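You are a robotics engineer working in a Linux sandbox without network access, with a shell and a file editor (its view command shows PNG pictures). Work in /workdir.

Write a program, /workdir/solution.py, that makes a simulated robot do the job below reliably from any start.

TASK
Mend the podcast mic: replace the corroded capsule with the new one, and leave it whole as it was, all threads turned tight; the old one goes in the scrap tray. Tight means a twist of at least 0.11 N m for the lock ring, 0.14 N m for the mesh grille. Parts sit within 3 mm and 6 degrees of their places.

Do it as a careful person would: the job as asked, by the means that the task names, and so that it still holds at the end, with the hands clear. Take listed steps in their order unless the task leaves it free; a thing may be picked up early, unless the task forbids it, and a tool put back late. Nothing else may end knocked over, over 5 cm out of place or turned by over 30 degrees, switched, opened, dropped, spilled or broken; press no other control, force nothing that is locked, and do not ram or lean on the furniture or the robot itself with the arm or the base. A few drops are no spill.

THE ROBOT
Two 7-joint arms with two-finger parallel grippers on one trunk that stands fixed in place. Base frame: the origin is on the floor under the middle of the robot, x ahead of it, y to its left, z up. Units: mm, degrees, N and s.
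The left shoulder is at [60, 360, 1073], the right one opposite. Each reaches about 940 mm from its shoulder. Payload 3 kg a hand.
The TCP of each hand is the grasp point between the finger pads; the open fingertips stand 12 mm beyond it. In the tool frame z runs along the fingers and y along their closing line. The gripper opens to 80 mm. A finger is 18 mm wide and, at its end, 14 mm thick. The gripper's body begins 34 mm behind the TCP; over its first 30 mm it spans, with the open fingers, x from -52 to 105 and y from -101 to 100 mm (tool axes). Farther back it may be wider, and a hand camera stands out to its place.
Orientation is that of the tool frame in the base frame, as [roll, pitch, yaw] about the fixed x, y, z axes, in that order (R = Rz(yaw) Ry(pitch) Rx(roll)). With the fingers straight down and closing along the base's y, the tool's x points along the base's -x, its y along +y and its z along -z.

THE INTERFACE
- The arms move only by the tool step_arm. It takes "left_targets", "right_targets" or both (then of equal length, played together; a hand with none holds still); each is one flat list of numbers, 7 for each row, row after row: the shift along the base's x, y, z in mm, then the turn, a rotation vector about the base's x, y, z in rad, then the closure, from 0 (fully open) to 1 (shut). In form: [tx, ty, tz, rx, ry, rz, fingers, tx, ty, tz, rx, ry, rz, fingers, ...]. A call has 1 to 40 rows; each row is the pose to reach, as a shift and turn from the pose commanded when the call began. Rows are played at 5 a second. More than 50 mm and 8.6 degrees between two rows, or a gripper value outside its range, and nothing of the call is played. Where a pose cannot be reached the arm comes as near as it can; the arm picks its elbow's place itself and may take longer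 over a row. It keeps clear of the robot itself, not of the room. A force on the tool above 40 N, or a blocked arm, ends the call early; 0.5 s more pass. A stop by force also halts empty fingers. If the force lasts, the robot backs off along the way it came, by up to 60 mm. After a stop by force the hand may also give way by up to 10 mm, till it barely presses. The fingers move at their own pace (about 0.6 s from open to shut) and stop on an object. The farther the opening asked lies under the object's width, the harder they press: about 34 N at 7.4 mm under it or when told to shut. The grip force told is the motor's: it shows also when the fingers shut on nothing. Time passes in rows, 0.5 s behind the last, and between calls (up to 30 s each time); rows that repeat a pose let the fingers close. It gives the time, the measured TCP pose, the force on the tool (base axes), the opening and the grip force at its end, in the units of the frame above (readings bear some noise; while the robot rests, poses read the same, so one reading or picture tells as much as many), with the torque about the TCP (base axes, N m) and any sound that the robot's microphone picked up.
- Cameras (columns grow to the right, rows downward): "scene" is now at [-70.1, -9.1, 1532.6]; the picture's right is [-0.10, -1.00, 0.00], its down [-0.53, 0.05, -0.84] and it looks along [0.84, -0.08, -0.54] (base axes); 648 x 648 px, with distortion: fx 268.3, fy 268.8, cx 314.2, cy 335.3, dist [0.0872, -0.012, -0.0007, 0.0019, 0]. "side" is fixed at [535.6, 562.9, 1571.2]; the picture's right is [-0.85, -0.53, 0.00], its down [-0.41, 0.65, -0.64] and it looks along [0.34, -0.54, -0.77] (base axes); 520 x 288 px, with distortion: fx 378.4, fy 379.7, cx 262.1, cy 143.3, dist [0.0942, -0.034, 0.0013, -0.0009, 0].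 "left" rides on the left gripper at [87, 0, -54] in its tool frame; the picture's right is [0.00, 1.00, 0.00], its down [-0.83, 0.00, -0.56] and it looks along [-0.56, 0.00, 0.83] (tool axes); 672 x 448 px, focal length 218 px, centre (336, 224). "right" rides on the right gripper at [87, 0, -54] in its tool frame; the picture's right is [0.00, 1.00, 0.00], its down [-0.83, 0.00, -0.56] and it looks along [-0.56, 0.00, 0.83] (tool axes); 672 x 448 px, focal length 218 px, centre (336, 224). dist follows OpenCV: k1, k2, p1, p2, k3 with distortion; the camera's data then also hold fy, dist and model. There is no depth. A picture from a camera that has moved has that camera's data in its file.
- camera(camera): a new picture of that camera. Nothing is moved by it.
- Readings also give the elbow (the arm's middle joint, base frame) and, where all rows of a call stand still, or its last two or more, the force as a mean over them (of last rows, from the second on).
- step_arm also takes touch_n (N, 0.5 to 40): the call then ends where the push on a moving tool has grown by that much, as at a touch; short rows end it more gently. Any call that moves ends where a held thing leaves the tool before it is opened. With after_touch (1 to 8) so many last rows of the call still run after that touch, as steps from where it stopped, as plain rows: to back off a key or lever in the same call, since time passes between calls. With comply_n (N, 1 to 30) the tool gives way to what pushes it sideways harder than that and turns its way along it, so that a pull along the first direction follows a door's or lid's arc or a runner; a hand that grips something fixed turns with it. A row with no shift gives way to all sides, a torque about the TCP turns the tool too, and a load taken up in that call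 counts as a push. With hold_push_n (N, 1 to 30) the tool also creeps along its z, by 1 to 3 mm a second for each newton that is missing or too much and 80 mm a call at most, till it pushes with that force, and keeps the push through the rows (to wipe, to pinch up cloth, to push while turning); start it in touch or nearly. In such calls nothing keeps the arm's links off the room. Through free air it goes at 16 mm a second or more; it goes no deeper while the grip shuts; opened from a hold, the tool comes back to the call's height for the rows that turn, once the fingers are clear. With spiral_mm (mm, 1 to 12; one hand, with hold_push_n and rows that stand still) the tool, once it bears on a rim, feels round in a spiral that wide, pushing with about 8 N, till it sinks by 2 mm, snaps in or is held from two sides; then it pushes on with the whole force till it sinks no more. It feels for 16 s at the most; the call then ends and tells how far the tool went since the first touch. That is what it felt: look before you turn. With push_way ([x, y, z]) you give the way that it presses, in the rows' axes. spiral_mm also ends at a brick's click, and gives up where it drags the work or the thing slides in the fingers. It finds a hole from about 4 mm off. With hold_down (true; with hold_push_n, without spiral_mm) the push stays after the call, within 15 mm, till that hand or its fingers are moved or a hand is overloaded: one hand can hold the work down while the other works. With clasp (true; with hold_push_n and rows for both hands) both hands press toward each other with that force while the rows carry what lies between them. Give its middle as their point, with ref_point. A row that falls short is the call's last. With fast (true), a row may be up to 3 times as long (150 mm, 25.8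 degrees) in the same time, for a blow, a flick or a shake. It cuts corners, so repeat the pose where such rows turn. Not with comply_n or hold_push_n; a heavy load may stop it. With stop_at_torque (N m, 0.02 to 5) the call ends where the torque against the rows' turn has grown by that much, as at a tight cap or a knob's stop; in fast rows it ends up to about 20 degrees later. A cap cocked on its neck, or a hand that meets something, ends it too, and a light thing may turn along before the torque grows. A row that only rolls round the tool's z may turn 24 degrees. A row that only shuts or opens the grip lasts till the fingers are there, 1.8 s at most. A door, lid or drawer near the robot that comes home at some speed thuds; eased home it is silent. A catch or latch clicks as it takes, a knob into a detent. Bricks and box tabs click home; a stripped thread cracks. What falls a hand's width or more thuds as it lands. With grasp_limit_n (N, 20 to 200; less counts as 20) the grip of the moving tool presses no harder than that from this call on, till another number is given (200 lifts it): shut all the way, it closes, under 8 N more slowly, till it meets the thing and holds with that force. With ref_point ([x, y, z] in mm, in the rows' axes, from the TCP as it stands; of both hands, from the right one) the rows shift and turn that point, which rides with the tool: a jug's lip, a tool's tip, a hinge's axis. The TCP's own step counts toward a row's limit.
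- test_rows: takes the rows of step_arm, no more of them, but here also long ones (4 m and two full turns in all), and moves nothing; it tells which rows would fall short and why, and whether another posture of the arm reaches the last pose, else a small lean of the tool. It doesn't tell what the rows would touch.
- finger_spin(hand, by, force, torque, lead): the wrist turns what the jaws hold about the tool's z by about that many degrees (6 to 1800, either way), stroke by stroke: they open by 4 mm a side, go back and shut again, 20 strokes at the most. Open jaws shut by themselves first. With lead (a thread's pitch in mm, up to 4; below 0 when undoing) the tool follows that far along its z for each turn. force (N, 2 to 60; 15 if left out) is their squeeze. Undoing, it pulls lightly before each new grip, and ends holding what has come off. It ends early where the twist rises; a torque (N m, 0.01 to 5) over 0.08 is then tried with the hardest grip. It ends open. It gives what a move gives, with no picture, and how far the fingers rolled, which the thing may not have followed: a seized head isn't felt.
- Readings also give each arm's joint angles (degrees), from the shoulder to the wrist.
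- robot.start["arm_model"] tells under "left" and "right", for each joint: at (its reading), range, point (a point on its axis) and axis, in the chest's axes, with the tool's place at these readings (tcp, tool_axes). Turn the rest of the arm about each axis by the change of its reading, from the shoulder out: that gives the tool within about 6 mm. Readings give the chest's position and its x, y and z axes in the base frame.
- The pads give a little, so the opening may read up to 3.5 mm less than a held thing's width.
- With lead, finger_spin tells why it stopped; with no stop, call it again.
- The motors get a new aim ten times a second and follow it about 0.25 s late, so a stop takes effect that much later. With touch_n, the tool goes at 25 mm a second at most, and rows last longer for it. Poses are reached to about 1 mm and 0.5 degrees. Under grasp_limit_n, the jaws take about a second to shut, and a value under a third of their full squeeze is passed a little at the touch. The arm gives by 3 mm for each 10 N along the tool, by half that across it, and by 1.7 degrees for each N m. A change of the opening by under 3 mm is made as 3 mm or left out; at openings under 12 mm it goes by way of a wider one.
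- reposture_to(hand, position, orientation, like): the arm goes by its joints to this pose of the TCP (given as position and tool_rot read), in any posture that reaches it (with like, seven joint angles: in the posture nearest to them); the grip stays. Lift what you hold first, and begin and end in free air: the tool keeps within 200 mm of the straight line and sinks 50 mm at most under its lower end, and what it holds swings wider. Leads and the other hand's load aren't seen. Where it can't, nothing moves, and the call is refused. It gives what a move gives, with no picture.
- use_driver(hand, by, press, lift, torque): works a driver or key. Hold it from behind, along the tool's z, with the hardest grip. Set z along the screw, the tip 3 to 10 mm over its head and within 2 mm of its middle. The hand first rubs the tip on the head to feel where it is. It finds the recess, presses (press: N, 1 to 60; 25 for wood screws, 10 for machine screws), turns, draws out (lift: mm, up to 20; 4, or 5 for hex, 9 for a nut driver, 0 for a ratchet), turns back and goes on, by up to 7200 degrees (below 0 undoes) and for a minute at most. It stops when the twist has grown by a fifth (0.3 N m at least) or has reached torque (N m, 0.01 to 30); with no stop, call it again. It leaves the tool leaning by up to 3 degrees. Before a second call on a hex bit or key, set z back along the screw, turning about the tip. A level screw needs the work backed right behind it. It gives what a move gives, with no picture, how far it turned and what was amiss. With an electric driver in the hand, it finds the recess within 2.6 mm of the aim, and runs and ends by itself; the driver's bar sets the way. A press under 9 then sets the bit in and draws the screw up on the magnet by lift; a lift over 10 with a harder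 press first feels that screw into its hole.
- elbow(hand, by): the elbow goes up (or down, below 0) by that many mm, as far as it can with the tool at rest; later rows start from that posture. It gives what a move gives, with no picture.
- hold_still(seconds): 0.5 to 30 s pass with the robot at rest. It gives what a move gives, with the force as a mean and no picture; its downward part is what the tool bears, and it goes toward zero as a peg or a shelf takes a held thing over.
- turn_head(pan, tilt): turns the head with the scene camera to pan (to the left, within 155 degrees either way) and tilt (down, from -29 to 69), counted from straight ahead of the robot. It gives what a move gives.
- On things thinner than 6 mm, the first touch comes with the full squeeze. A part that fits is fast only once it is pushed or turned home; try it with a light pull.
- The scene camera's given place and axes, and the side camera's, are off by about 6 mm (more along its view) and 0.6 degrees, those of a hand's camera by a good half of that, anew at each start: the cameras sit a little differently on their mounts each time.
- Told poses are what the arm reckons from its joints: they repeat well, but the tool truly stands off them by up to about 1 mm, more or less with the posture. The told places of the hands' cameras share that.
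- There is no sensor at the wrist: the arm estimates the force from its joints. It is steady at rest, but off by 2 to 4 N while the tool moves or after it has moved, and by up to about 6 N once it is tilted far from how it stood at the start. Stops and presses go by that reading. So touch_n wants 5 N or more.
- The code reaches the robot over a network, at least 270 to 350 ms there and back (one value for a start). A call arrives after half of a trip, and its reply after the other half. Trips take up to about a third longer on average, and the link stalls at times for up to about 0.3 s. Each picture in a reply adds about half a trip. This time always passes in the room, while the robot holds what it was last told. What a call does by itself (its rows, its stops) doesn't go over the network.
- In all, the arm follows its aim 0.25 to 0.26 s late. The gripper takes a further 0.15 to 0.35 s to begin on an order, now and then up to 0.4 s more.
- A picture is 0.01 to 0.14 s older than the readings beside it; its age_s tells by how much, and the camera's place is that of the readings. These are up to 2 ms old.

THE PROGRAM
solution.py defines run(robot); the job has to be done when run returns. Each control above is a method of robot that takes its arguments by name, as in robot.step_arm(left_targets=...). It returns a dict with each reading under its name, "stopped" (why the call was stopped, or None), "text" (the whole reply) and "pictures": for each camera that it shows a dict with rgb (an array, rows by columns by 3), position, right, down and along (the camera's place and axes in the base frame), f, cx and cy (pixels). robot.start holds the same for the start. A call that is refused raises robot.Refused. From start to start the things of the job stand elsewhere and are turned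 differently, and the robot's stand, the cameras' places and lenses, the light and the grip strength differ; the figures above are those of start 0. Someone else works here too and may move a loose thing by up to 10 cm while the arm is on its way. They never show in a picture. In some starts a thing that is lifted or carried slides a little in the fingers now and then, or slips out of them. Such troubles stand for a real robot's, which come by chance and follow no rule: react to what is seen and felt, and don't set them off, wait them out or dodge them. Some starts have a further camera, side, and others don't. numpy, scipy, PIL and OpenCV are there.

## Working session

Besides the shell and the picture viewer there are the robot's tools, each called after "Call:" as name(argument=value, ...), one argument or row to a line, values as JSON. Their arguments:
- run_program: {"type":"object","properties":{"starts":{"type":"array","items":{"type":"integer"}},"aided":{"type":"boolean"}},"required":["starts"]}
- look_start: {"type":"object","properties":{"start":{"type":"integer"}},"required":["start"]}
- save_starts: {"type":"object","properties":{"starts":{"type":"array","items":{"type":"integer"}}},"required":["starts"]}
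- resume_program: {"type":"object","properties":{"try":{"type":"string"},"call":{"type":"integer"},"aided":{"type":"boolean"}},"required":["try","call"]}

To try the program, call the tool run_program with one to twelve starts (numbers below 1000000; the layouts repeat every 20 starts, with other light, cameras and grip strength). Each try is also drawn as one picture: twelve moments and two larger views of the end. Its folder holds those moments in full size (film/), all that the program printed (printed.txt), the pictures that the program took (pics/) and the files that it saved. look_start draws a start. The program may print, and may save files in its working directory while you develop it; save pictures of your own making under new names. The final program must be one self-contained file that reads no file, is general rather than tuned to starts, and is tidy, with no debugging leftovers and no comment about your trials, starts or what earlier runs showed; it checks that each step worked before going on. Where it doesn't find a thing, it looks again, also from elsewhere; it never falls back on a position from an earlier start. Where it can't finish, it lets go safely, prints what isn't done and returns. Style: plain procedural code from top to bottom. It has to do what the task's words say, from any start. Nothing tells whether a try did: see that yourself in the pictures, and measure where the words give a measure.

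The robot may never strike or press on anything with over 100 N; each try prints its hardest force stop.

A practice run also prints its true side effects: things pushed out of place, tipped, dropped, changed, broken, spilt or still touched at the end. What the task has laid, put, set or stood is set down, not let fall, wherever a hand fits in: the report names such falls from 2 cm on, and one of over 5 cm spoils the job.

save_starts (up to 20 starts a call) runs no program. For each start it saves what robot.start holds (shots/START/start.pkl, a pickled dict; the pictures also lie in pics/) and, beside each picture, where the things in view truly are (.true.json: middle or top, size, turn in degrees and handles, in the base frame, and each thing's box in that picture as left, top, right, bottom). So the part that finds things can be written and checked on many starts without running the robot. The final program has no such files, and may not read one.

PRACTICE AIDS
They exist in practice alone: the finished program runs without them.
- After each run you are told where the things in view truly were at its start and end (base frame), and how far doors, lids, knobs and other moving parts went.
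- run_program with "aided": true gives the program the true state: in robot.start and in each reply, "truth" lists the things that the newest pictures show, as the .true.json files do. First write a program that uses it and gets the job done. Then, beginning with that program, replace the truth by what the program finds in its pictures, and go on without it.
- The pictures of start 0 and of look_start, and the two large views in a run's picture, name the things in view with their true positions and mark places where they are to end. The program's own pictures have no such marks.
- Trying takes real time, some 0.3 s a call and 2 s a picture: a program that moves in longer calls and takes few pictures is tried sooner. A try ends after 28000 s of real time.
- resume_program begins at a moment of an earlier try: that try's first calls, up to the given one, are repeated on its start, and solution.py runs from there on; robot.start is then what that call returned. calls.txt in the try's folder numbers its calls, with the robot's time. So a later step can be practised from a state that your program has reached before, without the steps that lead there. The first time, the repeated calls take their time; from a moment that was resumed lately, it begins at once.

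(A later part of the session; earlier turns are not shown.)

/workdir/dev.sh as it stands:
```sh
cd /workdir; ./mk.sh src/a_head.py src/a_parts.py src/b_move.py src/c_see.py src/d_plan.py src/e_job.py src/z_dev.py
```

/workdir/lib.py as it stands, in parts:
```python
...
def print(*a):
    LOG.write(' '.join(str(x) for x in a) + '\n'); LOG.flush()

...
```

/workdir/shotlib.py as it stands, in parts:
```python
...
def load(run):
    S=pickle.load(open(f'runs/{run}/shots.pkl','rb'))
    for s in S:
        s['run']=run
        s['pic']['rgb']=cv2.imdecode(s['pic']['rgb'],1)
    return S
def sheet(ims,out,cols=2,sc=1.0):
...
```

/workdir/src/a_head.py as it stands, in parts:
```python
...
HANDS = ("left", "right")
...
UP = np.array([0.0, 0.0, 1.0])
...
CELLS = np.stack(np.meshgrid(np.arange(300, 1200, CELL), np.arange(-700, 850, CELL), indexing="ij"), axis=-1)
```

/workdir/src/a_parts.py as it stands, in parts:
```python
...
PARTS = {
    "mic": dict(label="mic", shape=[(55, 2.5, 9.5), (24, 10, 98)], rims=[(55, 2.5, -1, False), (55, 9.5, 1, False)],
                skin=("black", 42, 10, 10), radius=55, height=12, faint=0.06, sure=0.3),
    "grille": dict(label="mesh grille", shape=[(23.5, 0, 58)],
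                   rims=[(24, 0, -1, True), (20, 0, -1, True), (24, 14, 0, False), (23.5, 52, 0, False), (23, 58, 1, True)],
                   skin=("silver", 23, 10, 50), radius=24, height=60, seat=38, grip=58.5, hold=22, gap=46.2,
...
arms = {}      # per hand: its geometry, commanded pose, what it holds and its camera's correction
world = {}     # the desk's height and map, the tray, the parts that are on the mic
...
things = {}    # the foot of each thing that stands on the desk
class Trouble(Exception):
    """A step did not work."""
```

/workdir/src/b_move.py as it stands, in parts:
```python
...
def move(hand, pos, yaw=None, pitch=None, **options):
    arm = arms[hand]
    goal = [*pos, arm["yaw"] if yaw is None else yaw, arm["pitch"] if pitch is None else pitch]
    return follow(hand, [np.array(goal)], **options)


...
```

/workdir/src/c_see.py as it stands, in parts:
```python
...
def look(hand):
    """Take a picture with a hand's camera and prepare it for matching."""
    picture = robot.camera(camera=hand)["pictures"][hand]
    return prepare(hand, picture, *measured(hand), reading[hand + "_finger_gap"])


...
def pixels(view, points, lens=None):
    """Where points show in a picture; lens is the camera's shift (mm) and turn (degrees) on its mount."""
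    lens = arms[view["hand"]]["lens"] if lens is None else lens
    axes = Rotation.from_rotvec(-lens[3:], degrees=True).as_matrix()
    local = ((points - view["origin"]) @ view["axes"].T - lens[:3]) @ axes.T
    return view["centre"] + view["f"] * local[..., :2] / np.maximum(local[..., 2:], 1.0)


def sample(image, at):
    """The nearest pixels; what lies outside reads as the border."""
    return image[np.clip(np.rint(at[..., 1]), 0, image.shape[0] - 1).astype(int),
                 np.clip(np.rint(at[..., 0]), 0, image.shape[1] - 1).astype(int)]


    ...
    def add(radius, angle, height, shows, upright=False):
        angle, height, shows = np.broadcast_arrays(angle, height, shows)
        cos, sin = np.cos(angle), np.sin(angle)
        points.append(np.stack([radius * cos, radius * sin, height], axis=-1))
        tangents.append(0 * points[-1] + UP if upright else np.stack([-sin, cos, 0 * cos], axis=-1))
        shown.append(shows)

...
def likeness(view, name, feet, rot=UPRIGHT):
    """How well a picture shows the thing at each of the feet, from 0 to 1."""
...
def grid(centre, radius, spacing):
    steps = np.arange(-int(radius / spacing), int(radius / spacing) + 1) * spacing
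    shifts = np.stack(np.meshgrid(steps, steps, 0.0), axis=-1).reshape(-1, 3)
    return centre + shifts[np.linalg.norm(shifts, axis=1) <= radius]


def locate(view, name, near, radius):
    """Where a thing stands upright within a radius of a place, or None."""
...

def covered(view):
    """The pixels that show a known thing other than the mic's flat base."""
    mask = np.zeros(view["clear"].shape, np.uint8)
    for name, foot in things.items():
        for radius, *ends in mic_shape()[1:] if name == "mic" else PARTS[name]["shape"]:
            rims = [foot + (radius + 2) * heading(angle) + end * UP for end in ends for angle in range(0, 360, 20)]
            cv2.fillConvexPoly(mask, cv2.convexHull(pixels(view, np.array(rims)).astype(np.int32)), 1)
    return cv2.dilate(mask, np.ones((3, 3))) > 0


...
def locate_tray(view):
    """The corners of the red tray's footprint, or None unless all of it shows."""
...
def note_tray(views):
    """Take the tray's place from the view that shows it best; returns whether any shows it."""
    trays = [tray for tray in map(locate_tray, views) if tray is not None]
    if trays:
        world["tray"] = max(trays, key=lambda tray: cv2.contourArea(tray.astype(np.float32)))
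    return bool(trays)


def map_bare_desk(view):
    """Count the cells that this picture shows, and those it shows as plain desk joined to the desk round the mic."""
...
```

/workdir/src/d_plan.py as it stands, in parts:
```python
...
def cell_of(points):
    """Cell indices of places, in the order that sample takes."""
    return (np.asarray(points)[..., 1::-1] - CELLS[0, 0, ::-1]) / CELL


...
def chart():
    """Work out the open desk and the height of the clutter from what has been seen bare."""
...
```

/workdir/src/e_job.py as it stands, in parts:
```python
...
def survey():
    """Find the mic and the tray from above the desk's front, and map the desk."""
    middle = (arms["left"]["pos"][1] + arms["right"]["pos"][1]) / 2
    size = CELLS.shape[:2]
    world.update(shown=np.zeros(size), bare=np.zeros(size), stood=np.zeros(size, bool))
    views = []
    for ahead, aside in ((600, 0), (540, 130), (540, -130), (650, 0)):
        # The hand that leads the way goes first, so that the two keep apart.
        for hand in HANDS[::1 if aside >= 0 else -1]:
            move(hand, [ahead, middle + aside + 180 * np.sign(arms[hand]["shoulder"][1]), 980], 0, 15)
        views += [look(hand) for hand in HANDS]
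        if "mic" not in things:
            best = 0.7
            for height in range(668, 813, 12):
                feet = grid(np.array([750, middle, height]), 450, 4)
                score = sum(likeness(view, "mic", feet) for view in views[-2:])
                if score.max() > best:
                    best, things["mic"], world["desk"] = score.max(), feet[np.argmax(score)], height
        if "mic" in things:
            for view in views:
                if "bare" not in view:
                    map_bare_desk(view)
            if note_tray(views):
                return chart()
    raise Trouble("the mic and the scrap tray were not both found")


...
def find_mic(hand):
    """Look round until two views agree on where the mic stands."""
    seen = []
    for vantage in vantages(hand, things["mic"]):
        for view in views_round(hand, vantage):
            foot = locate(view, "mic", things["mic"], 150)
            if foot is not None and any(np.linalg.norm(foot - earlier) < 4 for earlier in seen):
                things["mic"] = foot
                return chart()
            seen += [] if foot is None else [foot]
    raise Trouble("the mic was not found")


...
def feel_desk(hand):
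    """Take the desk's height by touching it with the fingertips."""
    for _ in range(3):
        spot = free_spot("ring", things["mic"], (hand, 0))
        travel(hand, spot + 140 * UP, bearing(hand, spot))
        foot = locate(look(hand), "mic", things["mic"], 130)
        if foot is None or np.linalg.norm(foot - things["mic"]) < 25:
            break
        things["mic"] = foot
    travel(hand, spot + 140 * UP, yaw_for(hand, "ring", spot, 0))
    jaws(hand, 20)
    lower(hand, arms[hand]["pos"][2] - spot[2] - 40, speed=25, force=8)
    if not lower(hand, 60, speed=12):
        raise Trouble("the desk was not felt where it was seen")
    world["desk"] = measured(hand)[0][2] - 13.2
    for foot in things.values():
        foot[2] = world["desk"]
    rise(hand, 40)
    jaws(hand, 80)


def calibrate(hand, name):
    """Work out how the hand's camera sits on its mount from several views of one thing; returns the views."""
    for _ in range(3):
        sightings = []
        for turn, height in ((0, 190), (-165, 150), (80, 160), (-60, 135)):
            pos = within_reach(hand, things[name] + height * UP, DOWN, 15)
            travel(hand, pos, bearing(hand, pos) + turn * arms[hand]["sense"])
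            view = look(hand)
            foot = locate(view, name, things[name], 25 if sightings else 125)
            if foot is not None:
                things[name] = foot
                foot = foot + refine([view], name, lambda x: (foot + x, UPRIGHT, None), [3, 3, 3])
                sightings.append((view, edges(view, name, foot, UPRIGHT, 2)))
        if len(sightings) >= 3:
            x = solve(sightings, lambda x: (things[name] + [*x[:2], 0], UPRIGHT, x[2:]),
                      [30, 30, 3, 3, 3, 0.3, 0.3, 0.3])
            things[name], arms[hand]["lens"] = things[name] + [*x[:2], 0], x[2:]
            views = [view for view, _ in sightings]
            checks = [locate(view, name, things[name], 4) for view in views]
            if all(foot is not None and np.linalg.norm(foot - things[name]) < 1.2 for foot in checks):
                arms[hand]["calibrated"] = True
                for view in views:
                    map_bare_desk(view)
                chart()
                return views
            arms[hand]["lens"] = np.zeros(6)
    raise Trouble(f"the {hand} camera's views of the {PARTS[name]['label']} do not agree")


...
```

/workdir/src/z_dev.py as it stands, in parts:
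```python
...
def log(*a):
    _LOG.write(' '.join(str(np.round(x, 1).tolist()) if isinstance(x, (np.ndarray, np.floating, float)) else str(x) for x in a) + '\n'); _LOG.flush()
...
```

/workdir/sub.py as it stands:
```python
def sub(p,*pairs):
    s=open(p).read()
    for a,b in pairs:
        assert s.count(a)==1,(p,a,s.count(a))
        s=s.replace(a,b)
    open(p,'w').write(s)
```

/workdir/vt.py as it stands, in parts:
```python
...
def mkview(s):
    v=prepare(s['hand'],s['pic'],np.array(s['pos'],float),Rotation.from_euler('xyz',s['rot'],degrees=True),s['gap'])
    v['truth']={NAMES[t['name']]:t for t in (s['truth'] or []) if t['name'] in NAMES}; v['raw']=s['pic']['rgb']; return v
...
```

```bash
cd /workdir && cat shotlib.py | head -30; cat > t20.py <<'EOF'
from vt import *
S=load('047_start23'); w,th,ar=pickle.load(open('runs/047_start23/state.pkl','rb')); print(w.get('desk'),th)
world.update(desk=w.get('desk',740))
ims=[]
for i in (0,1,4,7):
    v=mkview(S[i]); print(i,locate_tray(v), likeness(v,'mic',np.array([[678,38,740.]])))
    im=v['raw'].copy(); m=im.copy(); m[v['is']['red']]=(0,255,0); ims+= [im,m]
    p=pixels(v,np.array([[810,-130,744.]]))[0].astype(int); 
    if 0<p[0]<672 and 0<p[1]<448:
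        c=v['rgb'][p[1],p[0]]; print(v['raw'][p[1],p[0]],c,np.log((c+.05)/(c[1]+.05)))
sheet(ims[:4],'pics/s23.png',2)
EOF
python3 t20.py
```

```text
import pickle, cv2, numpy as np
def load(run):
    S=pickle.load(open(f'runs/{run}/shots.pkl','rb'))
    for s in S:
        s['run']=run
        s['pic']['rgb']=cv2.imdecode(s['pic']['rgb'],1)
    return S
def sheet(ims,out,cols=2,sc=1.0):
    ims=[cv2.resize(i,None,fx=sc,fy=sc,interpolation=cv2.INTER_CUBIC if sc>=1 else cv2.INTER_AREA) for i in ims]
    H=max(i.shape[0] for i in ims);W=max(i.shape[1] for i in ims)
    rows=(len(ims)+cols-1)//cols
    M=np.zeros((H*rows,W*cols,3),np.uint8)
    for k,im in enumerate(ims):
        if im.ndim==2: im=np.dstack([im]*3)
        M[k//cols*H:k//cols*H+im.shape[0],k%cols*W:k%cols*W+im.shape[1]]=im
    cv2.imwrite(out,M[...,::-1])
764 {'mic': array([954. , 104.5, 764. ])}
0 None [0.37432607]
[150  61  71] [1.0513046 0.3869214 0.4339619] [0.92449737 0.         0.10225285]
1 None [0.38263532]
[176  59  69] [1.0289384  0.31383446 0.34702715] [1.0870337  0.         0.08730564]
4 None [0.59165418]
[153  58  67] [0.9949153  0.34739873 0.3899229 ] [0.966751   0.         0.10165934]
7 None [0.31507705]
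[161  54  64] [1.0440959  0.31753364 0.35669532] [1.0908687 0.        0.1012494]
```

View /workdir/pics/s23.png

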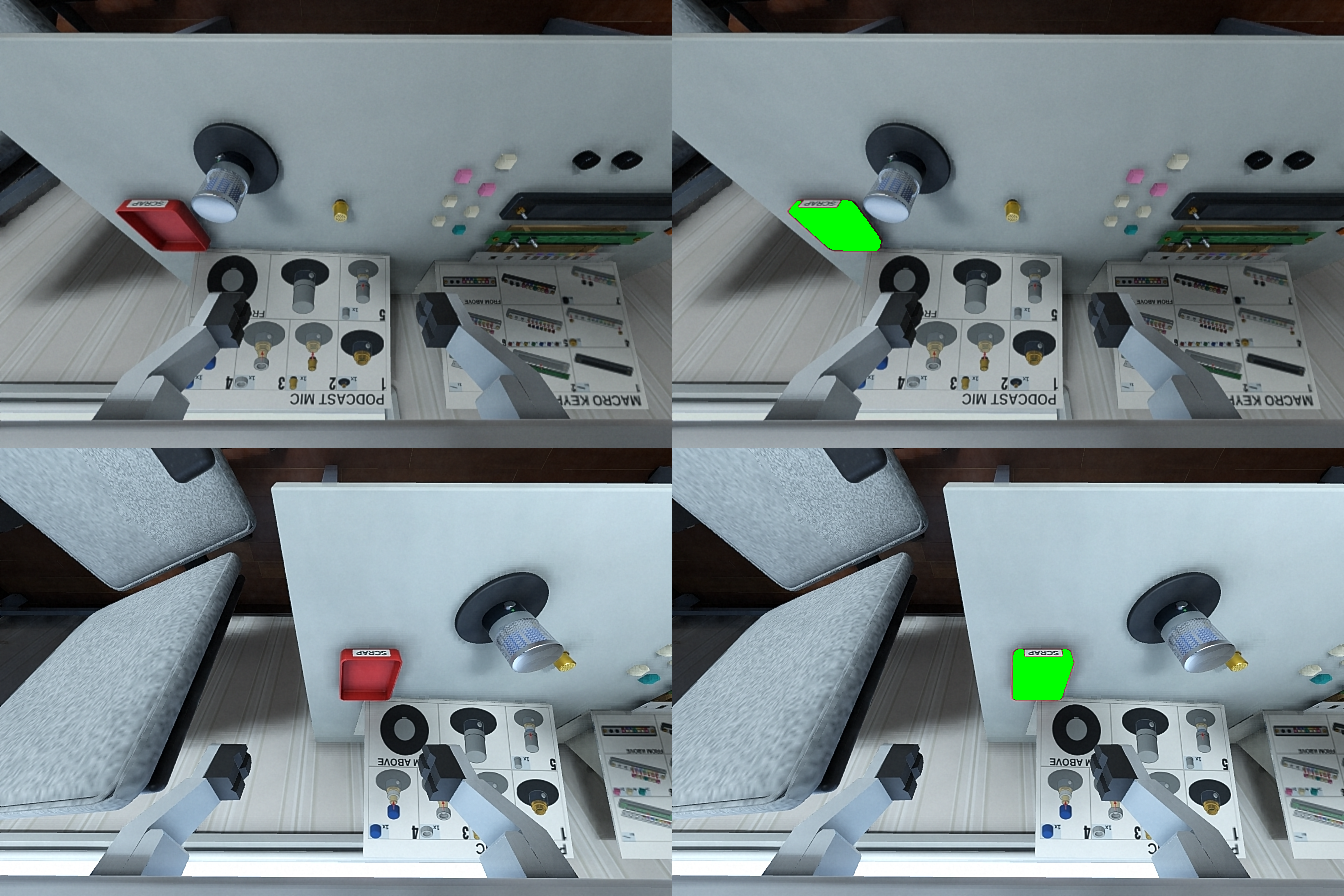

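```bash
cd /workdir && cat > t21.py <<'EOF'
import glob,pickle,os,re
out=[];seen=set()
for d in sorted(glob.glob('runs/*_start*'))[::-1]:
    if not os.path.exists(d+'/shots.pkl'): continue
    try: S=pickle.load(open(d+'/shots.pkl','rb'))
    except Exception as e: continue
    st=int(d.split('start')[1])
    if len(S)<2 or 'by' not in S[0] or 'survey' not in S[0]['by'] or abs(S[0]['pos'][0]-600)>3 or st in seen: continue
    tr=[t for s in S[:2] for t in (s['truth'] or []) if t['name']=='podcast mic']
    if not tr: continue
    seen.add(st); out.append((st,tr[0]['centre'],S[:2]))
pickle.dump(out,open('survey.pkl','wb')); print(sorted(seen))
EOF
python3 t21.py; du -sh runs; df -h /workdir | tail -1
```

```text
[0, 1, 2, 3, 4, 5, 6, 7, 8, 9, 10, 11, 12, 13, 14, 15, 16, 17, 18, 22, 23, 24, 25, 28, 29, 30, 31]
6.7G	runs
/dev/vda        252G  8.2G   74G  11% /
```

```bash
cd /workdir && cat > t22.py <<'EOF'
from vt import *
D=pickle.load(open('survey.pkl','rb'))
for st,c,S in sorted(D,key=lambda d:d[0]):
    for s in S: s['pic']['rgb']=cv2.imdecode(s['pic']['rgb'],1)
    V=[mkview(s) for s in S]; t0=time.time()
    mid=(S[0]['pos'][1]+S[1]['pos'][1])/2
    feet=np.concatenate([grid(np.array([750,mid,h]),450,4) for h in range(668,813,12)])
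    a=sum(likeness(v,'mic',feet) for v in V); k=a>0.3; feet=feet[k]; a=a[k]
    g=sum(likeness(v,'grille',feet+38*UP) for v in V)
    true=np.linalg.norm(feet[:,:2]-c[:2],axis=1)<20
    def rep(s): 
        i=np.argmax(s*true); j=np.argmax(s*~true); return '%.2f z%d / %.2f (%d,%d,%d)'%(s[i],feet[i,2],s[j],*feet[j])
    print(st,rep(a),'|',rep(a+g),'|',rep(np.sqrt(a*g)),'%.0fs'%(time.time()-t0),flush=True)
EOF
python3 t22.py
```

```text
0 1.16 z740 / 0.72 (998,217,776) | 1.78 z740 / 1.09 (846,149,728) | 0.87 z740 / 0.54 (846,149,728) 19s
1 1.02 z740 / 0.76 (834,201,728) | 1.59 z740 / 1.22 (842,173,728) | 0.79 z740 / 0.61 (842,173,728) 18s
2 1.28 z740 / 0.79 (962,90,776) | 2.08 z740 / 1.06 (774,98,728) | 1.03 z740 / 0.52 (774,98,728) 17s
3 0.95 z728 / 0.86 (950,107,764) | 1.60 z740 / 1.18 (966,107,752) | 0.80 z740 / 0.57 (966,107,752) 19s
4 1.26 z740 / 0.85 (922,105,788) | 2.00 z740 / 1.10 (778,209,728) | 0.97 z740 / 0.54 (778,209,728) 18s
5 1.25 z740 / 0.69 (930,123,776) | 2.26 z740 / 1.17 (746,95,728) | 1.12 z740 / 0.58 (746,95,728) 18s
6 1.32 z740 / 0.89 (942,86,788) | 2.04 z740 / 1.16 (782,62,752) | 0.98 z740 / 0.58 (782,62,752) 16s
7 1.05 z740 / 0.67 (826,-95,728) | 1.77 z740 / 1.10 (790,-99,752) | 0.87 z740 / 0.54 (790,-99,752) 16s
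8 0.96 z740 / 0.73 (950,68,764) | 1.74 z740 / 0.98 (798,60,716) | 0.87 z740 / 0.48 (806,40,716) 19s
9 1.28 z740 / 0.78 (954,18,764) | 2.17 z740 / 1.09 (766,-5,728) | 1.06 z740 / 0.54 (766,-5,728) 17s
10 1.04 z740 / 0.78 (938,88,776) | 1.94 z740 / 1.03 (762,208,752) | 0.97 z740 / 0.51 (762,208,752) 16s
11 1.25 z740 / 0.74 (942,65,776) | 2.08 z740 / 1.06 (782,57,728) | 1.02 z740 / 0.53 (782,57,728) 16s
12 1.13 z740 / 0.74 (890,103,788) | 1.88 z740 / 1.00 (682,91,752) | 0.92 z740 / 0.50 (682,91,752) 16s
13 1.27 z740 / 0.86 (926,94,776) | 2.21 z740 / 1.23 (950,90,764) | 1.09 z740 / 0.58 (950,90,764) 13s
14 1.19 z740 / 0.81 (950,186,776) | 1.91 z740 / 1.01 (950,186,776) | 0.93 z740 / 0.49 (798,146,728) 18s
15 1.37 z740 / 0.78 (826,219,728) | 2.29 z740 / 1.23 (826,219,728) | 1.12 z740 / 0.59 (826,219,728) 18s
16 1.00 z728 / 0.88 (978,132,752) | 1.74 z728 / 1.15 (778,68,716) | 0.86 z728 / 0.57 (778,68,716) 18s
17 1.03 z740 / 0.84 (954,140,764) | 1.91 z740 / 1.04 (954,144,764) | 0.95 z740 / 0.50 (990,132,740) 18s
18 1.06 z740 / 0.87 (1010,148,764) | 2.05 z740 / 1.15 (714,164,728) | 1.02 z740 / 0.58 (714,164,728) 19s
22 1.01 z740 / 0.72 (954,90,776) | 1.78 z740 / 1.00 (774,70,728) | 0.88 z740 / 0.50 (774,70,728) 16s
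23 0.92 z740 / 0.92 (954,104,764) | 1.50 z740 / 1.23 (954,104,764) | 0.73 z740 / 0.55 (966,104,752) 17s
24 1.00 z752 / 0.85 (930,106,788) | 1.68 z752 / 0.96 (978,110,764) | 0.82 z752 / 0.46 (786,178,728) 19s
25 1.02 z740 / 0.80 (950,136,764) | 1.65 z740 / 1.22 (950,136,764) | 0.80 z740 / 0.58 (950,136,764) 16s
28 1.24 z740 / 0.79 (942,64,776) | 1.89 z740 / 1.09 (798,32,728) | 0.90 z740 / 0.54 (798,32,728) 16s
29 1.13 z740 / 0.68 (946,17,764) | 1.84 z740 / 1.07 (766,17,716) | 0.92 z740 / 0.53 (766,17,716) 20s
30 1.08 z740 / 0.72 (970,89,764) | 1.75 z740 / 1.00 (754,233,764) | 0.85 z740 / 0.50 (754,233,764) 15s
31 1.35 z740 / 0.85 (970,73,764) | 2.28 z740 / 1.18 (786,85,728) | 1.12 z740 / 0.57 (786,85,728) 17s
```

```bash
cd /workdir && cat > t22.py <<'EOF'
from vt import *
D=pickle.load(open('survey.pkl','rb'))
for st,c,S in sorted(D,key=lambda d:d[0]):
    for s in S: s['pic']['rgb']=cv2.imdecode(s['pic']['rgb'],1)
    V=[mkview(s) for s in S]; t0=time.time()
    mid=(S[0]['pos'][1]+S[1]['pos'][1])/2
    feet=np.concatenate([grid(np.array([750,mid,h]),450,4) for h in range(668,813,12)])
    a=sum(likeness(v,'mic',feet) for v in V); k=a>0.3; feet=feet[k]; a=a[k]
    s=np.sqrt(a*sum(likeness(v,'grille',feet+38*UP) for v in V))
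    o=[]
    for _ in range(3):
        f=feet[np.argmax(s)]; sc=s.max(); s[np.linalg.norm(feet-f,axis=1)<90]=0
        r=[]
        for v in V:
            p=locate(v,'mic',f,8)
            r.append((0,0) if p is None else (likeness(v,'mic',p[None])[0],likeness(v,'grille',p[None]+38*UP)[0]))
        o.append(('T' if np.linalg.norm(f[:2]-c[:2])<20 else 'f')+' %.2f '%sc+' '.join('%2d,%2d'%(100*x,100*y) for x,y in r))
    print(st,' | '.join(o),flush=True)
EOF
python3 t22.py
```

```text
0 T 0.87 74,49 78,50 | f 0.48 51,37  0, 0 | f 0.35 43,18  0, 0
1 T 0.79 73,49 71,41 | f 0.33  0, 0 42, 0 | f 0.33  0, 0  0, 0
2 T 1.03 69,53 74,54 | f 0.47 52,26  0, 0 | f 0.36 38,18  0, 0
3 T 0.80 66,58 58,47 | f 0.57 57,26 32, 0 | f 0.40 43,18  0, 0
4 T 0.97 65,53 75,49 | f 0.47 53,26  0, 0 | f 0.40 39,27  0, 0
5 T 1.12 69,56 68,48 | f 0.51 52,25  0, 0 | f 0.37 39,18  0, 0
6 T 0.98 70,45 77,43 | f 0.50 57,28  0, 0 | f 0.40 43,35  0, 0
7 T 0.87 72,46 74,41 | f 0.44 44,29  0, 0 | f 0.37 31, 0 31, 9
8 T 0.87 76,50 73,41 | f 0.46 52,19 31, 0 | f 0.39 41,21  0, 0
9 T 1.06 64,48 70,42 | f 0.47 46,33  0, 0 | f 0.39 38,19  0, 0
10 T 0.97 65,46 74,46 | f 0.48 34,30  0, 0 | f 0.42 48, 0 48,11
11 T 1.02 71,48 69,45 | f 0.46 50,21  0, 0 | f 0.43  0, 0 37,13
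12 T 0.92 65,56 73,51 | f 0.40  0, 0 39,17 | f 0.38 45,16  0, 0
13 T 1.09 67,57 69,50 | f 0.58 69,19 35,10 | f 0.45 40,27  0, 0
14 T 0.93 74,45 72,44 | f 0.47 45,26  0, 0 | f 0.40 36,20 41, 0
15 T 1.12 75,47 74,50 | f 0.48 43,14 32, 0 | f 0.35 31,36  0, 0
16 T 0.86 69,51 70,40 | f 0.55 52,47  0, 0 | f 0.41 37,30  0, 0
17 T 0.95 60,51 69,54 | f 0.50 57,32  0, 0 | f 0.36 41,21  0, 0
18 T 1.02 72,50 69,48 | f 0.52 51,45  0, 0 | f 0.35 45,23  0, 0
22 T 0.88 70,44 76,51 | f 0.47 44,31  0, 0 | f 0.39  0, 0 33, 0
23 T 0.73 68,55 73,50 | f 0.55 61,40  0, 0 | f 0.44 45,29  0, 0
24 T 0.82 56,37 72,39 | f 0.46 43, 0 49,16 | f 0.41  0, 0 38,22
25 T 0.80 68,53 73,41 | f 0.58 63,20 32, 3 | f 0.44 39,26  0, 0
28 T 0.90 70,52 73,47 | f 0.48 53,32  0, 0 | f 0.38 34,31  0, 0
29 T 0.92 71,58 51,37 | f 0.51 49,23 32, 0 | f 0.36 41,20  0, 0
30 T 0.85 63,34 77,44 | f 0.47 43,31  0, 0 | f 0.44  0, 0 53,18
31 T 1.12 68,47 68,38 | f 0.49 50,27  0, 0 | f 0.41  0, 0 40,14
```

```bash
cd /workdir && cat > /tmp/ed.py <<'EOF'
from sub import sub
sub('src/c_see.py',
('''def covered(view):''','''def seek(view, name, radius):
    """Where a thing that may have been moved stands now, or None. What shows beyond the desk's top doesn't count."""
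    foot = locate(view, name, things[name], radius)
    return foot if foot is not None and sample(world["top"], cell_of(foot)) else None


def locate_whole_mic(views, near):
    """Where every view shows the mic's base with the grille over it, at any height near this one, or None."""
    seat = PARTS["grille"]["seat"] * UP
    feet = np.concatenate([grid(near + up * UP, 450, 4) for up in range(-72, 73, 12)])
    score = sum(likeness(view, "mic", feet) for view in views)
    feet, score = feet[score > 0.3], score[score > 0.3]
    score *= sum(likeness(view, "grille", feet + seat) for view in views)
    while score.max(initial=0) > 0.2:
        foot = feet[np.argmax(score)]
        fits = [(view, locate(view, "mic", foot, 8)) for view in views]
        if all(at is not None and likeness(view, "grille", at[None] + seat)[0] > PARTS["grille"]["sure"] for view, at in fits):
            return foot
        score[np.linalg.norm(feet - foot, axis=1) < 10] = 0
    return None


def covered(view):'''))
s=open('src/e_job.py').read()
a=s.index('    size = CELLS.shape[:2]\n'); b=s.index('    raise Trouble("the mic and the scrap tray were not both found")')
s=s[:a]+'''    for ahead, aside in ((600, 0), (540, 130), (540, -130), (650, 0)):
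        # The hand that leads the way goes first, so that the two keep apart.
        for hand in HANDS[::1 if aside >= 0 else -1]:
            move(hand, [ahead, middle + aside + 180 * np.sign(arms[hand]["shoulder"][1]), 980], 0, 15)
        views = [look(hand) for hand in HANDS]
        foot = locate_whole_mic(views, np.array([750, middle, 740]))
        if foot is not None:
            things["mic"], size = foot, CELLS.shape[:2]
            world.update(desk=foot[2], shown=np.zeros(size), bare=np.zeros(size), stood=np.zeros(size, bool))
            for view in views:
                map_bare_desk(view)
            if note_tray(views):
                return chart()
'''+s[b:]
open('src/e_job.py','w').write(s)
sub('src/e_job.py',
('''locate(view, "mic", things["mic"], 150)''','''seek(view, "mic", 150)'''),
('''locate(look(hand), "mic", things["mic"], 130)''','''seek(look(hand), "mic", 130)'''),
('''locate(view, name, things[name], 25 if sightings else 125)''','''seek(view, name, 25 if sightings else 125)'''))
EOF
python3 /tmp/ed.py; ./dev.sh; ./LL 047_start28 '.' 150 330 | grep -v "travel\|cam[0-9]* . views" | cut -c1-170 | head -190
```

```text
#150 551.5 grasp<pull_off<scrap r [778.8,47.2,854.2] [-180,15.3,-150.5] F [-3.1,0.8,-1.5] Mz 0.0 gap 48.0 e1157 j 4 61 2
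#151 cam38 r in_place<grasp
   loc mic 12 [778.4,47.3,739.1] score 0.72 err [-0.6,-0.7]
#152 553.2 grasp<pull_off<scrap r [778.7,47.3,842.7] [-180,15.4,-150.5] F [-2.4,1.7,-0.6] Mz 0.1 gap 48.0 e1152 j 4 60 2
#153 lower<grasp r[778.7,46.9,814.8] y-150 F[-1.9,2.1,0.5] M0.1 g48.0 
#154 cam39 r grasp<pull_off
   loc mic 6 [778.6,47.4,739.1] score 0.69 err [-0.4,-0.6]
#155 557.0 settle<grasp<pull_off r [778.7,46.8,814.9] [-180,15.3,-150.5] F [-1.7,2,0.3] Mz 0.1 gap 48.0 e1135 j 4 59 2
#156 grip<grasp r[778.7,46.9,814.9] y-150 F[-2.1,2.1,0.5] M0.1 g21.1 
#157 560.6 lift_off<pull_off<scrap r [778.6,46.9,815.7] [-180,15.3,-150.5] F [-2,0.6,-1.2] Mz 0.1 gap 21.1 e1135 j 4 59 2
#158 562.2 lift_off<pull_off<scrap r [778.8,47,816.7] [-180,15.3,-150.5] F [-1.8,-0.2,-2] Mz 0.1 gap 21.1 e1135 j 4 59 2
#159 564.5 lift_off<pull_off<scrap r [778.7,47,823] [-180,15.3,-150.5] F [-0.8,0.6,-2.2] Mz 0.0 gap 21.1 e1140 j 4 59 2
#160 cam40 r lift_off<pull_off
lift 0.7
#163 cam41 r over_tray<scrap {'old': [812,-132,810,-114,0]}
red 1.0
#164 lower<set_dow r[811.6,-131.9,782.9] y-163 F[-2.1,0.6,-0.7] M0.2 g21.1 
#165 lower<set_dow r[811.7,-131.6,772.8] y-163 F[-2,-1.3,-0.1] M0.1 g21.1 ["STOP 9t
#166 580.0 let_go<set_down<scrap r [810.8,-131.7,772.7] [179.8,15.3,-163] F [-2.7,-0.6,-1.4] Mz 0.1 gap 35.1 e1161 j 1 75 1
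#167 581.7 let_go<set_down<scrap r [811.1,-132.2,822.3] [179.8,15.3,-163] F [-2.6,1.8,-1.8] Mz 0.0 gap 35.1 e1193 j 1 77 0
#168 cam42 r scrap
   loc old 15 [811.5,-131.6,743.1] score 0.51 err [0.5,0.4]
#176 603.4 grasp<fit l [607.6,51.5,827.2] [-179.7,0.1,-164.4] F [-0.1,-0.1,-0.8] Mz -0.0 gap 48.0 e1288 j -14 109 35
#177 cam43 l in_place<grasp
   loc new 12 [609.2,52.7,739.1] score 0.60 err [1.2,1.7]
#178 605.1 grasp<fit l [609.2,52.8,833.5] [-179.7,0.1,-164.4] F [-0.1,0,-1.2] Mz -0.1 gap 48.0 e1290 j -15 109 35
#179 cam44 l in_place<grasp
   loc new 12 [609,52.5,739.1] score 0.65 err [1,1.5]
#180 606.8 grasp<fit l [609.5,52.4,795.5] [-179.6,0.1,-164.4] F [0.7,0.2,0.2] Mz -0.1 gap 48.0 e1271 j -13 108 35
#181 lower<grasp l[609,52.5,767.1] y-164 F[0.6,-0.1,-0.8] M0.0 g48.0 
#182 cam45 l grasp<fit
   loc new 6 [608.9,52.7,739.1] score 0.49 err [0.9,1.7]
#183 610.6 settle<grasp<fit l [608.9,52.5,767.2] [-179.7,0.1,-164.4] F [0.5,0,-0.6] Mz 0.0 gap 48.0 e1255 j -12 107 34
#184 grip<grasp l[608.9,52.5,767.2] y-164 F[0.5,0.2,-1] M0.0 g21.8 
#187 cam46 l in_place<seat
   loc mic 12 [779.3,48.5,739.1] score 0.74 err [0.3,0.5]
#188 620.1 settle<seat<fit l [779.6,49.1,847.9] [-179.7,0,156.8] F [1,-0.2,-1.6] Mz -0.1 gap 21.8 e1155 j -6 56 -2
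#189 621.2 settle<seat<fit l [779.5,48.8,848.3] [-179.7,0,156.8] F [0.8,-0.2,-1.4] Mz -0.1 gap 21.8 e1155 j -6 56 -2
#190 lower<seat l[779.4,47.7,816.4] y157 F[0.3,-2.6,-1.2] M0.0 g21.8 
#191 lower<seat l[779.4,47.7,813.2] y157 F[-0.2,-0.7,-1.1] M0.1 g21.8 ["STOP 5t
seat new 0.1
#192 630.6 press_home<make_fast<fit l [779.6,47.7,813.1] [-179.7,0.1,156.8] F [-2.4,1.3,10.9] Mz 0.0 gap 21.8 e1134 j -5 54 -2
#193 632.4 press_home<make_fast<fit l [779.4,47.7,813.2] [-179.7,0,156.8] F [0,-0.3,-0.8] Mz 0.0 gap 21.8 e1135 j -5 54 -2
#194 633.9 let_go<make_fast<fit l [779.5,47.7,813.2] [-179.7,0.1,156.8] F [-0.2,0.2,-1.3] Mz 0.1 gap 35.7 e1135 j -5 54 -2
#195 635.5 let_go<make_fast<fit l [778.7,48.6,862.2] [-179.7,0,156.8] F [-1.3,0.1,-1.5] Mz -0.2 gap 35.7 e1163 j -5 56 -2
#196 cam47 l make_fast<fit
   loc mic 12 [779.3,48.3,739.1] score 0.73 err [0.3,0.3]
   loc new 3 [779.6,48.6,785.1] score 0.48 err [0.6,0.6]
#198 641.3 grasp<fit l [646.7,-131.2,851.1] [-179.9,0.1,140.1] F [0.3,0.9,-0.8] Mz 0.0 gap 61.6 e1186 j -1 66 0
#199 cam48 l in_place<grasp
   loc ring 12 [647.3,-131.2,739.1] score 0.71 err [1.3,0.8]
#200 643.2 grasp<fit l [647.2,-131.4,813.4] [-179.9,0.1,140] F [0.3,0.6,0.2] Mz -0.2 gap 61.6 e1166 j 0 65 0
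#201 cam49 l in_place<grasp
   loc ring 12 [647.5,-131.4,739.1] score 0.76 err [1.5,0.6]
#202 645.0 grasp<fit l [647.3,-131.2,774.7] [-179.9,0.1,140] F [0.2,1.2,-0.3] Mz -0.1 gap 61.6 e1142 j 0 63 0
#203 lower<grasp l[647.4,-131.4,753.4] y140 F[0.4,0.4,0.2] M0.0 g61.6 
#204 cam50 l grasp<fit
   loc ring 6 [648,-131.8,739.1] score 0.75 err [2,0.2]
#205 648.5 settle<grasp<fit l [647.3,-131.3,753.4] [-179.9,0.1,140] F [0.4,0.3,0.1] Mz -0.0 gap 61.6 e1126 j 0 61 0
#206 grip<grasp l[647.3,-131.3,753.4] y140 F[0.5,0.5,0.3] M0.0 g35.5 
#209 cam51 l in_place<seat {'ring': [779,49,852,-100,0]}
   loc mic 12 [779.2,48.6,739.1] score 0.75 err [0.2,0.6]
#210 658.0 settle<seat<fit l [779.5,48.5,858.2] [-179.9,0.1,156.6] F [-0.2,0.2,0] Mz -0.0 gap 35.5 e1159 j -3 56 -1
#211 lower<seat l[779,48.3,826.3] y157 F[-0.8,-0.2,-0.4] M0.1 g35.5 
#212 lower<seat l[779.1,48.3,808.5] y156 F[-0.1,-0.5,-0.6] M-0.2 g35.2 ["STOP 15t
seat ring 3.9
#213 seat<fit l[779,48.3,808.5] y156 F[-0.2,-0.2,-0.3] M-0.2 g35.2 ['the left tool went since the first touch: [-0.1,-0.1,0]','STOP 2 (left hand): it sank 
#214 671.3 seat<fit l [779,48.3,808.5] [-180,0.1,156.5] F [0,-0.2,-2.6] Mz -0.2 gap 35.2 e1134 j -3 55 -1
#215 lower<seat l[779.1,48.3,808.5] y156 F[-0.1,0.1,-1.3] M-0.2 g35.2 ["STOP 4t
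seat ring 3.9
#216 677.1 seat<fit l [779.3,48.2,816.3] [-179.9,0.1,156.6] F [0.1,0.5,-0.3] Mz -0.2 gap 35.2 e1138 j -3 55 -1
TROUBLE the lock ring does not go onto the mic
#219 lower<set_dow l[645.6,-135.5,757.5] y140 F[-0.5,1,-1.1] M-0.0 g35.2 ["STOP 12t
#220 lower<set_dow l[645.8,-135.6,757.5] y140 F[-0.5,0.8,-0.9] M0.0 g35.2 ["STOP 3t
#221 689.8 let_go<set_down<put_aside l [645.8,-135.5,757.4] [-179.9,0,139.9] F [-0.3,0.8,-1.2] Mz 0.0 gap 49.2 e1128 j 1 61 0
#222 691.4 let_go<set_down<put_aside l [645.5,-135,806.9] [-179.9,0,139.9] F [-0.5,0.4,-1.4] Mz -0.0 gap 49.2 e1160 j 1 64 0
#223 cam52 l in_place<put_aside
   loc ring 12 [647,-134.9,739.1] score 0.73 err [1,1.1]
#224 693.5 recover l [645.6,-135.2,807.3] [-179.9,0,139.9] F [-0.3,0.6,-1] Mz -0.1 gap 80.0 e1160 j 1 64 0
   loc mic 4 [781.5,49.6,739.1] score 0.78 err [2.5,1.6]
   wide [646.1,-135.2,746.3] 1.1 [73.9,75.4,67.8,51.7]
   wide [783.7,-74.3,755.7] 89.7 [25.2,45,31.4,27.4]
   wide [787.7,-68.7,759.5] 114.1 [0,15.3,0,0]
FOUND ring [646.3,-134.8,746.7] 0.6 -82.1 67.4 true [646,-136,747] 0
#243 763.7 grasp<fit l [646.7,-134.8,850.9] [179.8,0,139.8] F [-0.7,0.3,-0.9] Mz 0.0 gap 61.0 e1183 j -1 65 0
#244 cam61 l in_place<grasp
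   loc ring 12 [646.4,-134.8,739.1] score 0.73 err [0.4,1.2]
#245 765.6 grasp<fit l [646.6,-134.9,812.9] [179.8,-0.1,139.8] F [-0.3,-0.2,-1.4] Mz -0.2 gap 61.0 e1163 j 0 64 0
#246 cam62 l in_place<grasp
   loc ring 12 [647,-135.1,739.1] score 0.74 err [1,0.9]
#247 767.5 grasp<fit l [647.4,-135.5,774.8] [179.8,0,139.8] F [0,0.2,-1] Mz -0.1 gap 61.0 e1138 j 0 61 0
#248 lower<grasp l[646.7,-135.4,753.6] y140 F[-0.3,0.5,-0.9] M0.1 g61.0 
#249 cam63 l grasp<fit
   loc ring 6 [647.5,-135.4,739.1] score 0.73 err [1.5,0.6]
#250 771.1 settle<grasp<fit l [646.8,-135.4,753.8] [179.8,0,139.8] F [-0.3,0.7,-0.7] Mz 0.1 gap 61.0 e1124 j 0 60 0
#251 grip<grasp l[646.8,-135.4,753.8] y140 F[-0.3,0.8,-0.9] M0.1 g35.4 
#254 cam64 l in_place<seat {'ring': [779,49,852,-98,0]}
   loc mic 12 [779.5,49,739.1] score 0.74 err [0.5,1]
#255 780.5 settle<seat<fit l [779.6,48.3,858.8] [-180,0.1,156.5] F [-0.3,-0.1,-0.3] Mz -0.0 gap 35.4 e1160 j -3 56 -1
#256 lower<seat l[779.6,48.4,826.9] y156 F[0.3,0.4,-0.5] M-0.0 g35.4 
#257 lower<seat l[779.4,48.4,804.9] y156 F[-1,0.6,-0.2] M0.0 g35.5 ["STOP 15t
seat ring 0.3
#258 790.2 screw_tight<make_fast<fit l [779.4,48.4,804.9] [-180,0,156.5] F [-1.4,1,2] Mz 0.0 gap 35.4 e1130 j -3 54 -1
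#259 spin<screw_t l[777.6,49.2,800.6] y16 F[0.8,0.4,0.3] M-0.1 g54.4 ['fingers rolled: 1040.0','strokes: 7']
#260 857.2 let_go<screw_tight<make_fast l [777.6,49.2,800.7] [-179.7,0.8,15.5] F [0.8,0.2,0] Mz -0.1 gap 68.4 e1119 j 21 52 -133
#261 859.0 let_go<screw_tight<make_fast l [777.6,48.6,849.7] [180,-0.1,15.4] F [-1,-0.5,-0.8] Mz 0.1 gap 68.4 e1151 j 21 56 -133
#263 865.5 grasp<screw_tight<make_fast l [779.7,49.4,850.5] [-179.9,0.2,156.7] F [-0.1,-0.6,-1.1] Mz 0.1 gap 61.3 e1158 j 0 56 0
#264 cam65 l in_place<grasp
   loc mic 12 [776.5,52.6,739.1] score 0.74 err [0.5,0.6]
#265 867.3 grasp<screw_tight<make_fast l [776.4,52.7,822.9] [-179.9,0.2,156.7] F [-0.4,-0.5,-1.1] Mz -0.2 gap 61.3 e1151 j 0 58 0
#266 lower<grasp l[776.6,52.8,801.4] y157 F[-0.1,-0.2,0.2] M0.1 g61.3 
#267 cam66 l grasp<screw_tight
   loc mic 6 [776.7,52.8,739.1] score 0.74 err [0.7,0.8]
#268 870.9 settle<grasp<screw_tight l [776.7,52.8,801.5] [-179.9,0.2,156.7] F [0,-0.2,0.4] Mz 0.1 gap 61.3 e1137 j 0 57 0
#269 grip<grasp l[776.5,52.3,801.5] y157 F[0,-0.6,0.3] M0.0 g36.0 
#270 874.8 screw_tight<make_fast<fit l [776.5,52.3,801.4] [179.9,0.2,156.8] F [-5.7,2.2,10.3] Mz 0.1 gap 36.0 e1136 j 0 57 0
#271 spin<screw_t l[776.4,52.5,801.3] y124 F[-0.1,0.3,-0.5] M-0.3 g55.5 ['fingers rolled: 22.0','strokes: 2','stopped: the twist at the wrist rose to the torque a
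#272 grip<screw_t l[776.4,52.5,801.4] y124 F[-0.3,0.4,-0.5] M-0.3 g35.5 
#273 891.5 screw_tight<make_fast<fit l [776.4,52.5,801.3] [-179.9,0.1,124.2] F [-6.1,2.7,9.8] Mz -0.2 gap 35.5 e1134 j 5 56 -30
#274 spin<screw_t l[776.1,52.9,801.1] y122 F[0.2,0.4,-0.8] M-0.1 g54.4 ['fingers rolled: 2.0','strokes: 2','stopped: the twist at the wrist rose to the torque as
#275 904.8 let_go<make_fast<fit l [776.1,52.9,801.1] [-179.9,0,122.4] F [0.5,0.4,-1.1] Mz -0.1 gap 68.5 e1135 j 6 57 -31
#276 906.5 let_go<make_fast<fit l [776,52.6,851.5] [-179.9,0,122.5] F [0.4,0.3,-0.7] Mz -0.1 gap 68.5 e1165 j 6 58 -31
#277 cam67 l make_fast<fit
   loc mic 12 [776.6,53.2,739.1] score 0.72 err [0.6,1.2]
   loc ring 3 [777.1,52.7,787.1] score 0.54 err [1.1,0.7]
#280 912.4 grasp<fit l [665.5,-44.5,851] [-180,0.1,176.5] F [0.1,-1,-0.9] Mz 0.0 gap 62.5 e1230 j -1 81 29
#281 cam68 l in_place<grasp
   loc liner 12 [664.7,-44.1,739.1] score 0.72 err [-0.3,0.9]
#282 914.2 grasp<fit l [664.4,-44.7,826.9] [-180,0.1,176.5] F [0,-0.4,-1.5] Mz -0.1 gap 62.5 e1217 j -1 81 29
#283 cam69 l in_place<grasp
   loc liner 12 [665,-44,739.1] score 0.65 err [0,1]
#284 916.2 grasp<fit l [664.8,-44.2,789.4] [-180,0.1,176.5] F [0.2,0.4,-1.1] Mz -0.2 gap 62.5 e1197 j -1 80 29
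#285 lower<grasp l[664.7,-44.4,757.9] y176 F[0.2,0.3,-0.9] M-0.1 g62.5 
#286 cam70 l grasp<fit
   loc liner 6 [665.6,-43.9,739.1] score 0.55 err [0.6,1.1]
#287 920.2 settle<grasp<fit l [664.6,-44.3,757.9] [-180,0.1,176.5] F [0.4,0.2,-0.8] Mz -0.1 gap 62.5 e1177 j -1 78 29
#288 grip<grasp l[664.6,-44.3,757.9] y176 F[0.5,0.1,-0.8] M-0.1 g36.6 
#291 cam71 l in_place<seat {'liner': [777,53,859,-104,0]}
   loc mic 12 [776.4,53.2,739.1] score 0.71 err [0.4,1.2]
#292 928.4 settle<seat<fit l [776,53,862.7] [-179.9,0.3,156.9] F [0.4,-0.2,-2] Mz -0.2 gap 36.4 e1172 j 1 59 0
#293 lower<seat l[776,52.6,832.1] y157 F[0.3,-0.1,-0.6] M0.1 g36.4 
#294 lower<seat l[776.5,52.4,820] y157 F[0.5,0.2,-0.5] M0.1 g36.4 ["STOP 11t
seat liner -0.1
#295 938.9 press_home<make_fast<fit l [776.9,52.2,819.9] [-179.9,0.4,157] F [-0.7,-0.2,11.5] Mz 0.2 gap 36.4 e1149 j 1 58 0
#296 940.9 press_home<make_fast<fit l [776.5,52.5,819.9] [-179.9,0.3,156.9] F [0.6,0,0.2] Mz 0.1 gap 36.4 e1150 j 1 58 0
#297 942.1 let_go<make_fast<fit l [776.4,52.5,819.9] [-179.9,0.3,156.9] F [0.5,-0.2,-0.5] Mz 0.1 gap 50.5 e1150 j 1 58 0
#298 943.7 let_go<make_fast<fit l [776.5,52.6,869.7] [-179.9,0.4,157] F [-0.4,-0.6,-1.4] Mz -0.0 gap 50.5 e1175 j 1 59 0
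#299 cam72 l make_fast<fit
   loc mic 12 [776.5,53.1,739.1] score 0.74 err [0.5,1.1]
   loc liner 3 [776.4,53.8,801.1] score 0.56 err [-0.6,1.8]
#301 948.7 grasp<fit l [754,185.6,860.8] [179.8,0,150.9] F [0.6,0.1,-1.6] Mz 0.0 gap 72.5 e1246 j 2 85 -13
#302 cam73 l in_place<grasp
   loc grille 12 [754.3,185.7,739.1] score 0.45 err [0.3,0.7]
#303 950.5 grasp<fit l [753.9,185.7,858.9] [179.8,0,150.9] F [0.5,0.3,-1.4] Mz -0.0 gap 72.5 e1245 j 2 85 -13
#304 cam74 l in_place<grasp
   loc grille 12 [754.2,185.8,739.1] score 0.47 err [0.2,0.8]
#305 952.4 grasp<fit l [754.2,185.2,820.7] [179.8,0,150.9] F [1.3,0.3,-2.2] Mz -0.0 gap 72.5 e1226 j 1 84 -13
#306 lower<grasp l[753.9,185.3,797.2] y151 F[0.6,0.7,-0.5] M0.2 g72.5 
#307 cam75 l grasp<fit
   loc grille 6 [754.6,185.7,739.1] score 0.45 err [0.6,0.7]
#308 955.9 settle<grasp<fit l [754,185.2,797.5] [179.8,0,150.9] F [0.7,0.9,-0.2] Mz 0.2 gap 72.5 e1212 j 1 84 -13
#309 grip<grasp l[754,185.2,797.4] y151 F[0.5,0.8,-0.3] M0.2 g46.4 
#312 cam76 l in_place<seat
   loc mic 12 [776.4,53.2,739.1] score 0.73 err [0.4,1.2]
#313 964.2 settle<seat<fit l [776.3,52.9,913] [179.8,0,156.6] F [-0.2,-0.1,-0.7] Mz 0.0 gap 46.4 e1189 j 2 58 0
#314 lower<seat l[776.1,52.5,881.5] y157 F[-0.9,0.1,-0.6] M-0.0 g46.4 
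#315 lower<seat l[776.2,52.3,849.5] y157 F[-0.5,0.4,-1.5] M-0.0 g46.0 
#316 lower<seat l[775.8,52.6,842.7] y157 F[-1.9,0.7,-1] M0.0 g45.9 ["STOP 6t
seat grille 4.1
#317 seat<fit l[774.3,53.8,842.6] y157 F[-0.9,-0.3,-1.3] M-0.2 g45.9 ['the left tool went since the first touch: [-1.6,1.1,0]','STOP 2 (left hand): it sank a
#318 986.1 seat<fit l [774.2,53.8,842.6] [179.9,0,157] F [0.4,-0.8,-3.8] Mz -0.2 gap 45.9 e1165 j 2 60 1
#319 lower<seat l[774.2,53.8,842.6] y157 F[-0.2,-0.2,-1.6] M-0.2 g45.9 ["STOP 4t
seat grille 4.0
#320 992.1 seat<fit l [774.3,53.7,850.6] [179.9,0.1,157] F [-1.3,0.5,-2.1] Mz -0.1 gap 45.9 e1169 j 2 60 1
TROUBLE the mesh grille does not go onto the mic
#323 lower<set_dow l[645.2,4.2,801.4] y149 F[0,-0.5,-0.3] M0.1 g45.9 ["STOP 12t
#324 lower<set_dow l[645.2,4.2,801.4] y149 F[-0.1,-0.6,-0.4] M0.2 g45.9 ["STOP 3t
#325 1004.4 let_go<set_down<put_aside l [645.3,4.1,801.4] [179.9,-0.1,148.7] F [0,-0.6,-0.8] Mz 0.2 gap 59.8 e1240 j 4 93 3
#326 1006.0 let_go<set_down<put_aside l [644.7,4.9,851.5] [180,0,148.7] F [-0.5,-0.2,-0.7] Mz -0.0 gap 59.8 e1266 j 5 95 2
#327 cam77 l in_place<put_aside
   loc grille 12 [645.5,5.4,739.1] score 0.56 err [0.5,1.4]
#328 1008.1 recover l [644.6,4.8,851.1] [180,-0.1,148.7] F [-0.7,-0.4,-0.6] Mz -0.1 gap 80.0 e1266 j 5 95 2
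```

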